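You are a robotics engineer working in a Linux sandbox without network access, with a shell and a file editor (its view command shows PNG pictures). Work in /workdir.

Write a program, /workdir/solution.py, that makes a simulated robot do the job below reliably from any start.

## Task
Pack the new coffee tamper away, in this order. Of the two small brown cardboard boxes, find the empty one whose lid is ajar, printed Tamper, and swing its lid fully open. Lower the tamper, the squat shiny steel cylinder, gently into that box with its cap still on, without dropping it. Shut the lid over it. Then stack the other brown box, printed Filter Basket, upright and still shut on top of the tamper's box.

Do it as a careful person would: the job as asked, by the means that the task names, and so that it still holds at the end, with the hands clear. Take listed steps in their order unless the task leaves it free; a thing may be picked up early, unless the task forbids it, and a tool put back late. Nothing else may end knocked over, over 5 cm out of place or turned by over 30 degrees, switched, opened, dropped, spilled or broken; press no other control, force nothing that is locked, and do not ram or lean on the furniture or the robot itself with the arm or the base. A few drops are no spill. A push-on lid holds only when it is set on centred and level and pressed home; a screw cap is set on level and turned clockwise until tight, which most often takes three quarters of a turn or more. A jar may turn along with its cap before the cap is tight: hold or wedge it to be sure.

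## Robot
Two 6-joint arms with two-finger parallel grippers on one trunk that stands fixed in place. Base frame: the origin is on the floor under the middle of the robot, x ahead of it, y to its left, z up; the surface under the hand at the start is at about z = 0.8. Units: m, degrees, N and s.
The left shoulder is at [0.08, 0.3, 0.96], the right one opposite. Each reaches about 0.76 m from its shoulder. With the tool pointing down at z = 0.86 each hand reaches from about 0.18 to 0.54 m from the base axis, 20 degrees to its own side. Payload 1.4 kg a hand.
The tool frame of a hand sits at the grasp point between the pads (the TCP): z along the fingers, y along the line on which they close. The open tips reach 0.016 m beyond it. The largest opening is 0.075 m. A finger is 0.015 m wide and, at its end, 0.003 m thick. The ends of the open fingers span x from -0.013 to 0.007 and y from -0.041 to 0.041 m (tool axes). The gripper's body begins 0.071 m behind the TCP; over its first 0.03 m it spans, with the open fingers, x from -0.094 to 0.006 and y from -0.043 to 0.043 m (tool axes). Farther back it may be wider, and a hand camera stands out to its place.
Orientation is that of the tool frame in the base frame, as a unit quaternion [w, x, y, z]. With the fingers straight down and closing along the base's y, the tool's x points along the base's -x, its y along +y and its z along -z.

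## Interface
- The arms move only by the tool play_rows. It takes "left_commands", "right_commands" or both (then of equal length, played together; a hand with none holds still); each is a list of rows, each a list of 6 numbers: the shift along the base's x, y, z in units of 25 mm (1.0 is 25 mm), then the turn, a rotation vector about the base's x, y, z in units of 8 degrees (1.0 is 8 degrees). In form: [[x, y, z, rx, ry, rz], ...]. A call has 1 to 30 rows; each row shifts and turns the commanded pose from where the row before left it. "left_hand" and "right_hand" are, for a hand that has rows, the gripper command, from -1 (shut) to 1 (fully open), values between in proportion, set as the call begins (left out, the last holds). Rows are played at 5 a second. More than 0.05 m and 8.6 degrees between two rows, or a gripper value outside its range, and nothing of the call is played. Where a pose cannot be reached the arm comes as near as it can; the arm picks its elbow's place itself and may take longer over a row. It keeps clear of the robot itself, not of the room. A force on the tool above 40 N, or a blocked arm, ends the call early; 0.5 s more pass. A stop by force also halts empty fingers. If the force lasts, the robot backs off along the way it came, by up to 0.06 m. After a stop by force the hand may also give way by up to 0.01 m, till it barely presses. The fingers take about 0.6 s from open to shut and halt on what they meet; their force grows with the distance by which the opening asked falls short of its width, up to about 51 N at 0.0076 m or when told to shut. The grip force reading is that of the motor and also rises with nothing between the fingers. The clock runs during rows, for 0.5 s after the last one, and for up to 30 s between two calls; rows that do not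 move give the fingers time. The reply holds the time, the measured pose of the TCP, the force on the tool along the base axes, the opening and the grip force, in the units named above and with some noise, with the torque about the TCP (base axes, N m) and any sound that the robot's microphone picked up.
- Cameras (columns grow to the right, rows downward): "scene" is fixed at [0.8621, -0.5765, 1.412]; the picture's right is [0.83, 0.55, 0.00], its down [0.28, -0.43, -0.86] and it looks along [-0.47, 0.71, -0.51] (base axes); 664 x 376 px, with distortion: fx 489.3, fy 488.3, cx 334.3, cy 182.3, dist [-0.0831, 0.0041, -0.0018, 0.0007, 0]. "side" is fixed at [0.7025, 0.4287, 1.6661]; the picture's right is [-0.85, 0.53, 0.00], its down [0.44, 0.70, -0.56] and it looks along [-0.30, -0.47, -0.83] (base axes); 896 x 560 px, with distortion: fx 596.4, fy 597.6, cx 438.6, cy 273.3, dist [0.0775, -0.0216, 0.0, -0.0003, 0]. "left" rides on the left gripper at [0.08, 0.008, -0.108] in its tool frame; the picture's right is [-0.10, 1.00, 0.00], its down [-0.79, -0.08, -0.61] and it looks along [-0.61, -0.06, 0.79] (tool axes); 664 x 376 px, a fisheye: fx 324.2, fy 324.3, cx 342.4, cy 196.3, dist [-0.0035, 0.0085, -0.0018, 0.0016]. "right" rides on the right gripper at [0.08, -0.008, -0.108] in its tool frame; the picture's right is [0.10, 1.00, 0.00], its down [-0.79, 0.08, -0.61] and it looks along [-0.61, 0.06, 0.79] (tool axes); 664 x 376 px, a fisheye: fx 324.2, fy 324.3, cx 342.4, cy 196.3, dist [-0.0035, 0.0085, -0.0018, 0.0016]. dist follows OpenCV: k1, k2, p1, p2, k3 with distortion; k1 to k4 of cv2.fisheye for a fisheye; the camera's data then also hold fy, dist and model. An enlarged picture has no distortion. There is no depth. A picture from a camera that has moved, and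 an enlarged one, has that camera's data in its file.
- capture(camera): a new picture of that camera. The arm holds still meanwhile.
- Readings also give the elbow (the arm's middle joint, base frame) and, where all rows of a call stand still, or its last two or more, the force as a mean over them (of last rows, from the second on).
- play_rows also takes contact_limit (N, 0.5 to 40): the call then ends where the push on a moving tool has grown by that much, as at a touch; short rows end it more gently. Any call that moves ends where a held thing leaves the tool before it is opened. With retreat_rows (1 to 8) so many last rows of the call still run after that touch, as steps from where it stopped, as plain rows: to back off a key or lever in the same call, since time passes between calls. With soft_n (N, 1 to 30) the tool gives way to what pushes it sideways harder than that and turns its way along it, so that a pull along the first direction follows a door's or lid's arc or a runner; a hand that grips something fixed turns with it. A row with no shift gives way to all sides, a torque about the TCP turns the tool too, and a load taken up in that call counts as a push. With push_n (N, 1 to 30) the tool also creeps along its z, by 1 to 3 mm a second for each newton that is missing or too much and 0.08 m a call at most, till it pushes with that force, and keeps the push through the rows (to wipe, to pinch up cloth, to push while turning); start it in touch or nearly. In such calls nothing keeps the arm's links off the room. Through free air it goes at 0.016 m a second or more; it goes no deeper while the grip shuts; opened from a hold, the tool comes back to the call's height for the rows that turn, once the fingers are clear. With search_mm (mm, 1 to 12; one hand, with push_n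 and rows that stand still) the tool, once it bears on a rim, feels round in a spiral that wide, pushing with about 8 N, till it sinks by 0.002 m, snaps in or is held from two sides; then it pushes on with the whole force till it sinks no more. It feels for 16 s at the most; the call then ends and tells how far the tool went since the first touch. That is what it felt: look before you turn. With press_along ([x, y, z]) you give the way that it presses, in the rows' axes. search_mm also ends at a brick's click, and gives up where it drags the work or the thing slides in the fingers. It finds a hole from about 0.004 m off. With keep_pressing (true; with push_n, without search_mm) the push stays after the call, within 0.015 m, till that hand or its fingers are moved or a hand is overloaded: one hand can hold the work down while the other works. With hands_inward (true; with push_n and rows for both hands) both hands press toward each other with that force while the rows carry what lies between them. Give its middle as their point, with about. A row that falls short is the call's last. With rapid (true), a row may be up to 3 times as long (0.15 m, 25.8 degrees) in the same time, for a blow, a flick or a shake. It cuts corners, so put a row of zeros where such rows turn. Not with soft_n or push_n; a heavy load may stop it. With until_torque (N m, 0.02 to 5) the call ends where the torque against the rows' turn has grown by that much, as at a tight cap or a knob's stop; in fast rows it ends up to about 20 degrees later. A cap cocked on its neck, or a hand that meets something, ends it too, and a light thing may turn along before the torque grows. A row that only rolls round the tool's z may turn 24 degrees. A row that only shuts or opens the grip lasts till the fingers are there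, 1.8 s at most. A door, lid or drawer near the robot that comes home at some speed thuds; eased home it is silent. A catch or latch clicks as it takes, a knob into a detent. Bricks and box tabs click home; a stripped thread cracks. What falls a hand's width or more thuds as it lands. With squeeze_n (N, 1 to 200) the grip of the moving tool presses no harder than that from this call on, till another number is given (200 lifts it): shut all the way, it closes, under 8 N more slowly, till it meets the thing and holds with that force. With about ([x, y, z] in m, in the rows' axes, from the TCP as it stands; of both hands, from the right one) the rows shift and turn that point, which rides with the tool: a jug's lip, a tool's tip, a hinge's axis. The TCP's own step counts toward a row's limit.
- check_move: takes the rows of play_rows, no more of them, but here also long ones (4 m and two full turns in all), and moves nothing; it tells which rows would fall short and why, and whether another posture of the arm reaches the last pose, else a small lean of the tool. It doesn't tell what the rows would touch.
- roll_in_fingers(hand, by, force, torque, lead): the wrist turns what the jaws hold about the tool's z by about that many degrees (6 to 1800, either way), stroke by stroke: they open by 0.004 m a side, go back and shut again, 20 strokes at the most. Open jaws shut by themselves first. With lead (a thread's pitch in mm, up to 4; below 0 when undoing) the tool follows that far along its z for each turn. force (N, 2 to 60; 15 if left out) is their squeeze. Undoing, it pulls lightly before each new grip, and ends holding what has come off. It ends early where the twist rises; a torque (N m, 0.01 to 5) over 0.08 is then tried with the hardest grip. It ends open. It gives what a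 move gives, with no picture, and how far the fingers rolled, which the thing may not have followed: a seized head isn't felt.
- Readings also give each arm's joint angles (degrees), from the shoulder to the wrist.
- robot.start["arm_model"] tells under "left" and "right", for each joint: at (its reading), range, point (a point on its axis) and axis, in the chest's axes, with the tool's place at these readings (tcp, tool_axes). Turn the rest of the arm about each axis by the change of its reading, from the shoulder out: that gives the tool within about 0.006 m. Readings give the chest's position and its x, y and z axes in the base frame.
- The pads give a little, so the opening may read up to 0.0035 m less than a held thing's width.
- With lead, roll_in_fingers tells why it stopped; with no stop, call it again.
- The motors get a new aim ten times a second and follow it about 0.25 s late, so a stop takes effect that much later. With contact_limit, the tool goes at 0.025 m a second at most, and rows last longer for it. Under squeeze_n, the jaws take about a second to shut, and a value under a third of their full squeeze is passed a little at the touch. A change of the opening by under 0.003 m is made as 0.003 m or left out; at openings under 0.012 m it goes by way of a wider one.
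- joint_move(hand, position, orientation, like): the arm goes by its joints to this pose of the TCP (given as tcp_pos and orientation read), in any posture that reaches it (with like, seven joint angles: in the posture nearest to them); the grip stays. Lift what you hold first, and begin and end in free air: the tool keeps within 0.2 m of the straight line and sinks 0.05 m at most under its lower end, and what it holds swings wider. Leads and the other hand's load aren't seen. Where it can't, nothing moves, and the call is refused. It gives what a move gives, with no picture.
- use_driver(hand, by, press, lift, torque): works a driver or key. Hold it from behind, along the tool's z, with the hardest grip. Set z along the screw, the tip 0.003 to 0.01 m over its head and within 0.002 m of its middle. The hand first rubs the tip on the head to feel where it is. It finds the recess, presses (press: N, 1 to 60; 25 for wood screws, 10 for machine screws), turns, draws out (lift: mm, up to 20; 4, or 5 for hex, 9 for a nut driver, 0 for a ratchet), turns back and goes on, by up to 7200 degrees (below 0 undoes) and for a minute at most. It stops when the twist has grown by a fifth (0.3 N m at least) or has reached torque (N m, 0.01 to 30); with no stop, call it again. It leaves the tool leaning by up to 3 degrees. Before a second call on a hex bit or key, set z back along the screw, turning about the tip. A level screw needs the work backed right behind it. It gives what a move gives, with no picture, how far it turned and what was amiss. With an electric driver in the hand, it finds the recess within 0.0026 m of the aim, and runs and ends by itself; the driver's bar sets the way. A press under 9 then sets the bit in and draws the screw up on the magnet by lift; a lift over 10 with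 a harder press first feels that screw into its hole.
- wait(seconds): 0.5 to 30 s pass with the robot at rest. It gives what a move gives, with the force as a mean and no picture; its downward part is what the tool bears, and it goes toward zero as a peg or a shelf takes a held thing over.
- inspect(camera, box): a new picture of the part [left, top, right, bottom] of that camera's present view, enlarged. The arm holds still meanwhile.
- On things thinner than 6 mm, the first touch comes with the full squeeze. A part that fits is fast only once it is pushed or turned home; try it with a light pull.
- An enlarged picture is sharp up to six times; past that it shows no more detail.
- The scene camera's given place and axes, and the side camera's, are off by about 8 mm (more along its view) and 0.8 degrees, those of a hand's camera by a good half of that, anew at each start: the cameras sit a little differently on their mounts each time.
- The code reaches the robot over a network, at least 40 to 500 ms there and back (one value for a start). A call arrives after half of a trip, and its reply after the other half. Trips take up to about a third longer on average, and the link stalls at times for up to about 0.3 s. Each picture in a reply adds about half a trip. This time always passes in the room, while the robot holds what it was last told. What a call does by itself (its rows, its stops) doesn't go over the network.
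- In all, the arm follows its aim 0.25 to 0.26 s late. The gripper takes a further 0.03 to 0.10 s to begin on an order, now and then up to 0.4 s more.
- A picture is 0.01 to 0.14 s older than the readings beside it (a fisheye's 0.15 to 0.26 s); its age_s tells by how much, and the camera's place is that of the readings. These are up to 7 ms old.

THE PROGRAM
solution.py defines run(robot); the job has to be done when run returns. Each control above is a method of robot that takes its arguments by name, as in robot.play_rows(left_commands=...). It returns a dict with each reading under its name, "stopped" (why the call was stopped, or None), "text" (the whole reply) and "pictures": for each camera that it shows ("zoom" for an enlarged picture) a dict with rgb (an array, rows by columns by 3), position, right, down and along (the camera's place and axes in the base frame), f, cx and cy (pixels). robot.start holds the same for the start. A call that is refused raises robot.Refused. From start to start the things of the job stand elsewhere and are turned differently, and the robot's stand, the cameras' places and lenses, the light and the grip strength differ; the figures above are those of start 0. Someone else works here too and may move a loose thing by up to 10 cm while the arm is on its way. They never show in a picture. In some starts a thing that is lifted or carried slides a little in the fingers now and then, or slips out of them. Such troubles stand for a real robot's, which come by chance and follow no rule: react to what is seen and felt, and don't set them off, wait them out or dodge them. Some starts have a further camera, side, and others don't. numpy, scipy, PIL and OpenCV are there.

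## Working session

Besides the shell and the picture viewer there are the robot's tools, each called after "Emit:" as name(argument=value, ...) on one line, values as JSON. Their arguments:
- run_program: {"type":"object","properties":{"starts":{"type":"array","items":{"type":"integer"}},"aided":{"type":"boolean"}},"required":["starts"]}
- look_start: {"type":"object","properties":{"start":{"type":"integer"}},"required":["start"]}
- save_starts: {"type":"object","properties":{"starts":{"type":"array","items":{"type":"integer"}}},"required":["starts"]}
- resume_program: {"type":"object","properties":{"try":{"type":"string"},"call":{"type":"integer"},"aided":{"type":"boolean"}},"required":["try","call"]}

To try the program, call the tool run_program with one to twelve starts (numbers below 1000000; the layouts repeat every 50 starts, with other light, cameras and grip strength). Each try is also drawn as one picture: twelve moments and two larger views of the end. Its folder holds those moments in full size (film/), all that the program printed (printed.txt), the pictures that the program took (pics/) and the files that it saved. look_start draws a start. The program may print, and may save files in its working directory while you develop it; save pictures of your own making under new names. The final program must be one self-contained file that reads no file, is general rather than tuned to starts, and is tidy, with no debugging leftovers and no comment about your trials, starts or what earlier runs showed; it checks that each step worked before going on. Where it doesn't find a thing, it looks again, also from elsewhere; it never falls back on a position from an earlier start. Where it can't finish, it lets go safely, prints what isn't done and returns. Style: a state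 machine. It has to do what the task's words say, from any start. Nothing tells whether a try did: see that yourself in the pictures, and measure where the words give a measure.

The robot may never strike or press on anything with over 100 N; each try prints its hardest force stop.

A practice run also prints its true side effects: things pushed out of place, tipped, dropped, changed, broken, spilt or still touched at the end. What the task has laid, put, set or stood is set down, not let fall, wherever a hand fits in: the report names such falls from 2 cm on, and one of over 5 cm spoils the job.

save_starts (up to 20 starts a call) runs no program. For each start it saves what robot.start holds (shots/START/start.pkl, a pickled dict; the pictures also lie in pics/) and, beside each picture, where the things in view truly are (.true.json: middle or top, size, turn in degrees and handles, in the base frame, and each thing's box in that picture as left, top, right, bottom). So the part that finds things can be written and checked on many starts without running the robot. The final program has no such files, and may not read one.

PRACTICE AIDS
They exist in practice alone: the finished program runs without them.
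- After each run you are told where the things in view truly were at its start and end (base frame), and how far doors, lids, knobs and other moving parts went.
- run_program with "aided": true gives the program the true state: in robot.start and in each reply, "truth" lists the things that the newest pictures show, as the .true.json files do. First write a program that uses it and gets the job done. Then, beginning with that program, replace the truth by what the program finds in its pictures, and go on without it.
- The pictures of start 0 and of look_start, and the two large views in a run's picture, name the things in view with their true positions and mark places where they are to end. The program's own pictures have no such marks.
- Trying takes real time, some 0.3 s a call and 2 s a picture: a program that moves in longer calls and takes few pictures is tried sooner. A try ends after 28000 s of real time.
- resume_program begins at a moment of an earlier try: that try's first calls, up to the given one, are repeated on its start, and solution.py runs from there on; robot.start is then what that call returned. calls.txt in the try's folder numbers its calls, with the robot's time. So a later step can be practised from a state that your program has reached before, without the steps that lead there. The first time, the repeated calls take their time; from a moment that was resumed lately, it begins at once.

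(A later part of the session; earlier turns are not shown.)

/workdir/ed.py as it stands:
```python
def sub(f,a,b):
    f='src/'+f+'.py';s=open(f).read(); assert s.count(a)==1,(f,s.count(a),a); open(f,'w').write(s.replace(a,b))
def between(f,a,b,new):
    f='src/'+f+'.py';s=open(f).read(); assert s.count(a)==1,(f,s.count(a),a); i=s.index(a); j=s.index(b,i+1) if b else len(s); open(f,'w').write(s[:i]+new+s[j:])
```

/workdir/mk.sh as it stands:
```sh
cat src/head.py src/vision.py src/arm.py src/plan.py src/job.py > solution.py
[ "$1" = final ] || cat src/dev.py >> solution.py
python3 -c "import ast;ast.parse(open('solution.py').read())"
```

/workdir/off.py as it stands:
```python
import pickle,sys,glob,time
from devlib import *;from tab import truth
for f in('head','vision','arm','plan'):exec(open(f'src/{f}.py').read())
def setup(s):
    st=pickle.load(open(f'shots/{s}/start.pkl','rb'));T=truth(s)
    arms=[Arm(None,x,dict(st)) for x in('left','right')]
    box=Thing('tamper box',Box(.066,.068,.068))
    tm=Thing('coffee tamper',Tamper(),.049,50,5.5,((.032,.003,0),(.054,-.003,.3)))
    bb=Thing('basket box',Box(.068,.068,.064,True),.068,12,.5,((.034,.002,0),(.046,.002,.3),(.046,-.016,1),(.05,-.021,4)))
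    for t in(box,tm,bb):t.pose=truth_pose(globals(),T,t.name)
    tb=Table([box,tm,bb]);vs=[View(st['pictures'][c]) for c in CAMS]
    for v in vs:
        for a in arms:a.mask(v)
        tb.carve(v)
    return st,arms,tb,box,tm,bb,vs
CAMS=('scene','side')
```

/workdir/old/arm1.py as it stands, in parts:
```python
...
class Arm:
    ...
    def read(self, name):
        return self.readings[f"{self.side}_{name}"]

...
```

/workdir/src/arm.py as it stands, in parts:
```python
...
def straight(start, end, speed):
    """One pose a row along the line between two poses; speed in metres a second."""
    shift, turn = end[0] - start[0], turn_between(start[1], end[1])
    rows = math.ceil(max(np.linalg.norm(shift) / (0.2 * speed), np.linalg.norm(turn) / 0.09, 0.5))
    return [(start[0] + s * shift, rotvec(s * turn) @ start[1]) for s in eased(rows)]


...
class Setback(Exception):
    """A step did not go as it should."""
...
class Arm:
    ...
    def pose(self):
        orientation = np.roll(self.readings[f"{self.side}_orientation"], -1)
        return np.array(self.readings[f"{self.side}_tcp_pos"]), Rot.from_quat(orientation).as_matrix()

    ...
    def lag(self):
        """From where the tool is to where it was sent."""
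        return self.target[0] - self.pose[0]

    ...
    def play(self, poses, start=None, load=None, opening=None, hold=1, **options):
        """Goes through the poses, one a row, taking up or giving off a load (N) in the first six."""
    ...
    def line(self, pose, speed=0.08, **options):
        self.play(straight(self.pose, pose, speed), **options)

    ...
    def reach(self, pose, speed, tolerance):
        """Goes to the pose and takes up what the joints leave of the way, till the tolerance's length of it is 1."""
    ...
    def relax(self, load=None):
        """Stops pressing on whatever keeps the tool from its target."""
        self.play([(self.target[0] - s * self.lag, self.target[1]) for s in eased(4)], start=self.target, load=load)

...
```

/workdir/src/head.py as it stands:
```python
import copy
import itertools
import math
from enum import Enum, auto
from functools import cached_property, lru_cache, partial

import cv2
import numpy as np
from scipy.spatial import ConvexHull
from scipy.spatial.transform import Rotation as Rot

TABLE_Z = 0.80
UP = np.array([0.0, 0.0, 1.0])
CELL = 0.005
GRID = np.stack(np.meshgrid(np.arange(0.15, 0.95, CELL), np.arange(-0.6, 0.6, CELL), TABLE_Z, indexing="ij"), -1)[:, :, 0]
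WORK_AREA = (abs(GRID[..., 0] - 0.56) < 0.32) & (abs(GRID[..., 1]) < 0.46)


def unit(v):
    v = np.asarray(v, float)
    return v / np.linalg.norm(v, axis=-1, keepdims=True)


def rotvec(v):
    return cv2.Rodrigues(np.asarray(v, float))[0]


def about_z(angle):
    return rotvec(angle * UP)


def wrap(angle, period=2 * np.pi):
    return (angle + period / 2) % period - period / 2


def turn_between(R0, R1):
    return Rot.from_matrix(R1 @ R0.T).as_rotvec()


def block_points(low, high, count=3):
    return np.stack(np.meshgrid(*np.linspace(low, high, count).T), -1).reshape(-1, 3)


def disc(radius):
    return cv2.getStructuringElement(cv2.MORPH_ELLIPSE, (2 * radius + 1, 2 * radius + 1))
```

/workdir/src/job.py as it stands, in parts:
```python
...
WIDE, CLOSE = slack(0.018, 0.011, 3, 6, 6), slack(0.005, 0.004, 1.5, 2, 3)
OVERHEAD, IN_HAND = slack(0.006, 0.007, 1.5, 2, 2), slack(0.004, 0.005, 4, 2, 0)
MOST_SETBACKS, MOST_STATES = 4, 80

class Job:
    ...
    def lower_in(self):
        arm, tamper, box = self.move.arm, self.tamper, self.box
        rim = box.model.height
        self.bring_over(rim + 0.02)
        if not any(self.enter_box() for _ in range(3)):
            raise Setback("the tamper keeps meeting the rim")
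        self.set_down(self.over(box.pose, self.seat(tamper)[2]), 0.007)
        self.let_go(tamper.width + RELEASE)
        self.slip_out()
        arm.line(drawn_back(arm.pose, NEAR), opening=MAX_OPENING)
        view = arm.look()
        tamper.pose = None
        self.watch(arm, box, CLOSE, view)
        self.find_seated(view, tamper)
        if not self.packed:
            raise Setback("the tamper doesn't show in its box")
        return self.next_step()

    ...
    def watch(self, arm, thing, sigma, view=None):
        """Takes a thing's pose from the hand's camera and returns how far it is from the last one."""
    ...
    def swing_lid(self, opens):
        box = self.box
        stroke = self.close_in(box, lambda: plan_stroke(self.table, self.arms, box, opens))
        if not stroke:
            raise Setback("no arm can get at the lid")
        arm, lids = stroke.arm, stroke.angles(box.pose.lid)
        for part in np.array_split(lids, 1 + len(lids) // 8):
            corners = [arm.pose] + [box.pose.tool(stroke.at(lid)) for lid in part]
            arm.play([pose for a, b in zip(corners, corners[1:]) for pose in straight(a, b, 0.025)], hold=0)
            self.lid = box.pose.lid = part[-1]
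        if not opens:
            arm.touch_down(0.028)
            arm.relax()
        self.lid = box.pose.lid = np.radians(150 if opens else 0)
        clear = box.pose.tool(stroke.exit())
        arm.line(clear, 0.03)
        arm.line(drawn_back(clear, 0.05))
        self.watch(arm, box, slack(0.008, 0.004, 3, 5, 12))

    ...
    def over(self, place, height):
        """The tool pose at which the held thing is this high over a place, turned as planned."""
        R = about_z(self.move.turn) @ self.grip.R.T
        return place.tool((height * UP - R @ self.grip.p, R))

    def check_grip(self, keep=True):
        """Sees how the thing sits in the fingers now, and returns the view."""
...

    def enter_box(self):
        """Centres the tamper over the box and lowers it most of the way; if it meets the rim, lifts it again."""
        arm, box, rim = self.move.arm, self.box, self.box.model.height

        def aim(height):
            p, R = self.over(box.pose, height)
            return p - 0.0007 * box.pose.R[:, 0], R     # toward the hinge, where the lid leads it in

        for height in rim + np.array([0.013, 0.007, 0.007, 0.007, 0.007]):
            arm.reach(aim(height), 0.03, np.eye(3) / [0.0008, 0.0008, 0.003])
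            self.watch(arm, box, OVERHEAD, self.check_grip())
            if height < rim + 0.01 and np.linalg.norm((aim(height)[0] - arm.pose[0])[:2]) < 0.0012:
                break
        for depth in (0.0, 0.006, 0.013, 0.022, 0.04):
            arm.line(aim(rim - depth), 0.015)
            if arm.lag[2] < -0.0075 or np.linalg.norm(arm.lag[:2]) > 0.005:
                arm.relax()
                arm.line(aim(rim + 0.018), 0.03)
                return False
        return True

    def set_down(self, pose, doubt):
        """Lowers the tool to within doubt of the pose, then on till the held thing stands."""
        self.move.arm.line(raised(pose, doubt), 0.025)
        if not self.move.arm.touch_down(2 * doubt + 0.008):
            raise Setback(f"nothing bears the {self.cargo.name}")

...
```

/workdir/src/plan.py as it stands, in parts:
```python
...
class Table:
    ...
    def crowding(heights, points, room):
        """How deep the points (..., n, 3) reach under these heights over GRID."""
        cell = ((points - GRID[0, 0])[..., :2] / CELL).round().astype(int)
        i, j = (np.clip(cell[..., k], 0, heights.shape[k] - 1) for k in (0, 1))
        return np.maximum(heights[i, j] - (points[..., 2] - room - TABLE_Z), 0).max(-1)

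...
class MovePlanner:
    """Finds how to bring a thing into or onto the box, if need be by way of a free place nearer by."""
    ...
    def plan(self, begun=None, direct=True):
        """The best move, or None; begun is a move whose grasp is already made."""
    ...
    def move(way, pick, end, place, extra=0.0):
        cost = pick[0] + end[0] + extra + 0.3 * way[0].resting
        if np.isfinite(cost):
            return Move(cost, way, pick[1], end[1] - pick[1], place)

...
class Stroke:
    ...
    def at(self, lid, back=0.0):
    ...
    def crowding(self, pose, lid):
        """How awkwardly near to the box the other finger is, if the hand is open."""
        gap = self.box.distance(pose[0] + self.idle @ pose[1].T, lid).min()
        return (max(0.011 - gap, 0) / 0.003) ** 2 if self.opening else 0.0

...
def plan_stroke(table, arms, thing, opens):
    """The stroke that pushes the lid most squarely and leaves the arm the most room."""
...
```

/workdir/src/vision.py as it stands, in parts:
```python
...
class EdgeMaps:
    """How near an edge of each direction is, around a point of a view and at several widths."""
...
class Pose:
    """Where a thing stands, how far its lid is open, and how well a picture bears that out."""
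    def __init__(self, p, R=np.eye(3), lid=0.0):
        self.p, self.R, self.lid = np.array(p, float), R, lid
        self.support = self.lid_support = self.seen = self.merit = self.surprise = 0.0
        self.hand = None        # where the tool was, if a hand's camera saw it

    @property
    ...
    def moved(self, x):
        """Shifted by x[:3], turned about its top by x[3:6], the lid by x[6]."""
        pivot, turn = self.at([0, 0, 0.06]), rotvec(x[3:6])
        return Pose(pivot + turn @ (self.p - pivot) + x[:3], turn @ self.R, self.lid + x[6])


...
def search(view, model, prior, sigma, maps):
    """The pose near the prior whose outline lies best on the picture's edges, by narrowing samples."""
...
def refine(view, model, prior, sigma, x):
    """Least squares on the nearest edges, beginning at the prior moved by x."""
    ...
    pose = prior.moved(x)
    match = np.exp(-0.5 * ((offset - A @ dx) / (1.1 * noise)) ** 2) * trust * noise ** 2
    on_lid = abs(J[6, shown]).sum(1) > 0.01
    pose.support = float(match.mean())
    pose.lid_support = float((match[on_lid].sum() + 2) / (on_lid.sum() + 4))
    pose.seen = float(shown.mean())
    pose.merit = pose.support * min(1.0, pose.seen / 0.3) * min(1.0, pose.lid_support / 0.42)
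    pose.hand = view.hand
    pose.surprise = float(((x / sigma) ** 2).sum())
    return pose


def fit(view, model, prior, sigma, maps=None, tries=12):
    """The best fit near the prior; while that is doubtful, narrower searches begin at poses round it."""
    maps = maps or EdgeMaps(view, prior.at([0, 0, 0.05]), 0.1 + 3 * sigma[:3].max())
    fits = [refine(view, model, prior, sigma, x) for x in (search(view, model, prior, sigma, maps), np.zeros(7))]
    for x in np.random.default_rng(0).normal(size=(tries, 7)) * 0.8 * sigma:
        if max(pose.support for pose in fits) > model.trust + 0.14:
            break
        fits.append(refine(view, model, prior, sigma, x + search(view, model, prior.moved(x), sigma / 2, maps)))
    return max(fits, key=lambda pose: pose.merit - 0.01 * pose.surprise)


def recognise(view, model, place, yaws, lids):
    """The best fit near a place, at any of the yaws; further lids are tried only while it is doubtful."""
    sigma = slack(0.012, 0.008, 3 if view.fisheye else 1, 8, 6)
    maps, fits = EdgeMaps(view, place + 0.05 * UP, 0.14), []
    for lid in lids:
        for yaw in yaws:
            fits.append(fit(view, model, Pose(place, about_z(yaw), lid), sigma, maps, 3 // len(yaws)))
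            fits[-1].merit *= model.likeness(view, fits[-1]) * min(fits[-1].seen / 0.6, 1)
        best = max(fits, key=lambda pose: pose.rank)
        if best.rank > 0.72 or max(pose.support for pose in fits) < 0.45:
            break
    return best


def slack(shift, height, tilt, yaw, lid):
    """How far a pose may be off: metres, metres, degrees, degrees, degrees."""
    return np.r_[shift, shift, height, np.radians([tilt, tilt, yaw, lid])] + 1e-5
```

```bash
cd /workdir; python3 - <<'E'
import re,glob
for r in sorted(glob.glob('runs/021_*'))+sorted(glob.glob('runs/020_*')):
    L=open(r+'/out.txt').read().split('\n');on=False;last=None;tam=None
    for l in L:
        if l.startswith('=='):on='LOWER_IN' in l
        if not on:continue
        if 'fit tamper box' in l:box=l
        elif 'fit tamper' in l:tam=l
        m=re.match(r'\s+#(\d+) t\d+ . n(\d+) \[(.*?)\] lag \[(.*?)\].*\| (.*)',l)
        if m:
            p=[float(x)*1000 for x in m[3].split(',')];lag=[float(x) for x in m[4].split()]
            if last is None or 'look' not in last:pass
            if (lag[2]<-7.5 or (lag[0]**2+lag[1]**2)**.5>5) and int(m[2])<8 and tam and re.search(r'\[\d+, -?\d+, (\d+)\]/\d+$',m[5]) and 880<int(re.search(r', (\d+)\]/\d+$',m[5])[1])<915:
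                g=lambda s:re.search(r'ERR \[(.*?)\]',s)[1].split()
                try:e=[round(float(a)-float(b),1) for a,b in zip(g(box),g(tam))]
                except:e=None
                print(r[5:],'#'+m[1],'lag',lag,m[5][:62],'box-tamper err',e)
E
```

```text
021_start123 #93 lag [-6.3, -3.3, -5.8] B[433, -107, 837]/7 L150.0 [437, -104, 906]/178 box-tamper err [0.5, 1.2, -1.9]
021_start123 #110 lag [-8.2, -4.5, -5.2] B[435, -106, 839]/10 L150.0 [440, -102, 905]/177 box-tamper err [0.3, 1.1, -3.1]
021_start123 #128 lag [-8.1, -2.2, -5.4] B[434, -106, 838]/9 L150.0 [439, -104, 906]/177 box-tamper err [-0.1, 1.9, -3.4]
021_start123 #158 lag [-6.4, -2.0, -6.2] B[433, -107, 837]/7 L150.0 [437, -103, 906]/178 box-tamper err [0.4, 1.6, -2.6]
021_start146 #102 lag [-5.8, 2.8, -6.3] B[449, -186, 839]/10 L150.0 [454, -188, 905]/177 box-tamper err [1.2, 1.2, -3.0]
021_start8 #95 lag [5.2, 1.8, 10.3] B[524, -158, 834]/0 L150.0 [523, -155, 909]/177 box-tamper err [5.3, 4.5, -6.4]
021_start8 #107 lag [-1.1, 0.1, -11.3] B[524, -157, 834]/1 L150.0 [530, -153, 908]/179 box-tamper err [5.8, 5.3, -7.3]
020_start8 #94 lag [-6.0, 0.4, -6.6] B[528, -161, 837]/7 L150.0 [535, -158, 907]/179 box-tamper err [4.4, 3.9, -7.2]
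```

```bash
cd /workdir; cat > e6.py <<'E'
from ed import *
between('vision','def fit(view','def recognise(','''def fit(view, model, prior, sigma, maps=None, tries=12):
    """The best fit near the prior. While that is doubtful, narrower searches begin at poses round it. Last come
    poses nearer to the camera and farther, as the two edges of a thin wall are easily taken for each other."""
    def worth(pose):
        return pose.merit + 0.5 * pose.lid_support - 0.007 * ((pose.change / sigma) ** 2).sum()

    maps = maps or EdgeMaps(view, prior.at([0, 0, 0.05]), 0.1 + 3 * sigma[:3].max())
    fits = [refine(view, model, prior, sigma, x) for x in (search(view, model, prior, sigma, maps), np.zeros(7))]
    for x in np.random.default_rng(0).normal(size=(tries, 7)) * 0.8 * sigma:
        if max(pose.support for pose in fits) > model.trust + 0.14:
            break
        fits.append(refine(view, model, prior, sigma, x + search(view, model, prior.moved(x), sigma / 2, maps)))
    x, ray = max(fits, key=worth).change, np.r_[unit(prior.at([0, 0, 0.06]) - view.p), np.zeros(4)]
    fits += [refine(view, model, prior, sigma, x + by * sigma[2] * ray) for by in (-0.65, 0.65, -1.3, 1.3)[:tries]]
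    return max(fits, key=worth)


''')
sub('vision','''        self.support = self.lid_support = self.seen = self.merit = self.surprise = 0.0
        self.hand = None        # where the tool was, if a hand's camera saw it
''','''        self.support = self.lid_support = self.seen = self.merit = 0.0
        self.hand = None        # where the tool was, if a hand's camera saw it
        self.change = None      # how it was moved from the pose that it stems from
''')
sub('vision','''        return Pose(pivot + turn @ (self.p - pivot) + x[:3], turn @ self.R, self.lid + x[6])
''','''        pose = Pose(pivot + turn @ (self.p - pivot) + x[:3], turn @ self.R, self.lid + x[6])
        pose.change = x
        return pose
''')
sub('vision','''    pose.surprise = float(((x / sigma) ** 2).sum())
''','')
sub('job','''        if not any(self.enter_box() for _ in range(3)):
            raise Setback("the tamper keeps meeting the rim")
''','''        self.enter_box()
''')
between('job','    def enter_box(self):','    def set_down(','''    def centre(self, aim, sigma):
        """Brings the tamper to just over the box's rim, looking and correcting. Returns the last view."""
        arm, rim = self.move.arm, self.box.model.height
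        for height in rim + np.array([0.013, 0.007, 0.007, 0.007, 0.007]):
            arm.reach(aim(height), 0.03, np.eye(3) / [0.0008, 0.0008, 0.003])
            view = self.check_grip()
            self.watch(arm, self.box, sigma, view)
            if height < rim + 0.01 and np.linalg.norm((aim(height)[0] - arm.pose[0])[:2]) < 0.0012:
                break
        return view

    def enter_box(self):
        """Lowers the tamper most of the way into the box. If it meets the rim it is lifted again, and the next try
        goes by the height at which that was felt, and shies away from the side to which the box has dragged it."""
        arm, box, rim = self.move.arm, self.box, self.box.model.height
        sigma, shy = OVERHEAD, np.zeros(3)

        def aim(height):
            p, R = self.over(box.pose, height)
            return p + shy, R

        for _ in range(4):
            view = self.centre(aim, sigma)
            for depth in (0.0, 0.006, 0.013, 0.022, 0.04):
                arm.line(aim(rim - depth), 0.015)
                drag = np.linalg.norm(arm.lag[:2])
                if arm.lag[2] < -0.0075 or drag > 0.005:
                    break
            else:
                return
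            ray, rise = box.pose.at(rim * UP) - view.p, arm.pose[0][2] - aim(rim)[0][2]
            shy = 0.0015 * unit(arm.lag * [1, 1, 0]) * (drag > 0.004)
            arm.relax()
            arm.line(aim(rim + 0.018 + max(rise, 0)), 0.03)
            if rise > -0.008:
                box.pose.p, sigma = box.pose.p + ray * rise / ray[2], FELT
        raise Setback("the tamper keeps meeting the rim")

''')
sub('job','''OVERHEAD, IN_HAND = slack(0.006, 0.007, 1.5, 2, 2), slack(0.004, 0.005, 4, 2, 0)
''','''OVERHEAD, FELT = slack(0.006, 0.007, 1.5, 2, 2), slack(0.005, 0.0015, 1.5, 3, 2)
IN_HAND = slack(0.004, 0.005, 4, 2, 0)
''')
sub('job','''            arm.play([pose for a, b in zip(corners, corners[1:]) for pose in straight(a, b, 0.025)], hold=0)
''','''            speed = 0.025 if opens or part[-1] > 0.2 else 0.01
            arm.play([pose for a, b in zip(corners, corners[1:]) for pose in straight(a, b, speed)], hold=0)
''')
E
python3 e6.py; sh mk.sh; grep -n "surprise" src/*.py; cat t_st2.py | head -20
```

```text
exec(open('off.py').read())
for s in map(int,sys.argv[1:]):
    st,arms,table,thing,tm,bb,vs=setup(s);opens=True
    box=thing.pose.standing();res=[]
    for arm in arms:
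        for lean,tilt,cant,turn in itertools.product(np.radians([0,-20,20,-35,35,-50,50]),np.radians(range(-10,78,8)),(0,0.25,0.5),(0,1,2,3)):
            heading=arm.heading_to(box.p)-box.yaw+lean
            R=rotvec([0,cant,0])@about_z(heading)@rotvec([0,-tilt,0])@about_z(turn*np.pi/2-heading)@pointing(0,0)
            if arm.kin.inverse(box.at([0,0,.1]),box.R@R)[1]<-.3: continue
            for opening in (0.0,MAX_OPENING)[:1+turn%2]:
                k=Stroke(thing.model,arm,R,opening,opens)
                if not -0.45<k.overhang<0.0: continue
                lids=k.angles(box.lid)
                m=[(l,[k.at(l)]) for l in np.linspace(lids[0],lids[-1],7)]+[(l,[drawn_back(k.entry(l),by) for by in(0,.02,FAR)]) for l in(lids[0],lids[-1])]
                c=[table.cost(arm,[box.tool(p) for p in ps],opening,[(thing,Pose(box.p,box.R,l))]) for l,ps in m]
                res.append((np.isinf(c).sum(),max([x for x in c if np.isfinite(x)],default=99),arm.side,round(np.degrees(lean)),round(np.degrees(tilt)),cant,turn,opening,round(np.degrees(k.overhang)),np.round(c,1).tolist()))
    print(s,box.p.round(3),round(np.degrees(box.yaw)))
    for r in sorted(res)[:5]:print('  ',*r[2:])
```

```bash
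cd /workdir; cat > t_rand.py <<'E'
exec(open('off.py').read())
rng=np.random.default_rng(int(sys.argv[1]));bad=0
for n in range(int(sys.argv[2])):
    s=int(rng.integers(50));st,arms,tb,box,tm,bb,vs=setup(s)
    for _ in range(100):
        a=rng.uniform(0,6.3);p=box.pose.p+rng.uniform(.05,.1)*np.array([np.cos(a),np.sin(a),0])
        if np.linalg.norm((p-tm.pose.p)[:2])>.11 and tb.crowding(tb.clutter,p+block_points([-.04,-.04,0],[.04,.04,0]),0)<.015:break
    box.pose.p=p;out=[]
    k=plan_stroke(tb,arms,box,True);out.append('NONE' if not k else 'o%.0f'%np.degrees(k.overhang));box.pose.lid=np.radians(150)
    def mv(th):
        r=[]
        for i in range(3):
            m=MovePlanner(tb,arms,th,box).plan();r.append('NONE' if not m else '%.0f'%m.cost)
            if not m or not m.place:break
            th.pose=Pose(m.place.p,m.place.R@about_z(m.turn))
        return ','.join(r)
    out.append(mv(tm));tm.pose=None
    k2=plan_stroke(tb,arms,box,False);out.append('NONE' if not k2 else 'o%.0f'%np.degrees(k2.overhang));box.pose.lid=0
    out.append(mv(bb))
    if 'NONE' in ' '.join(out) or k.overhang>0.05:print(s,p[:2].round(3),round(np.degrees(box.pose.yaw)),*out,flush=True)
print('done')
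E
(OMP_NUM_THREADS=1 nice python3 t_rand.py 1 150 > v/rand.txt 2>&1 &)
```

```text
(no output)
```

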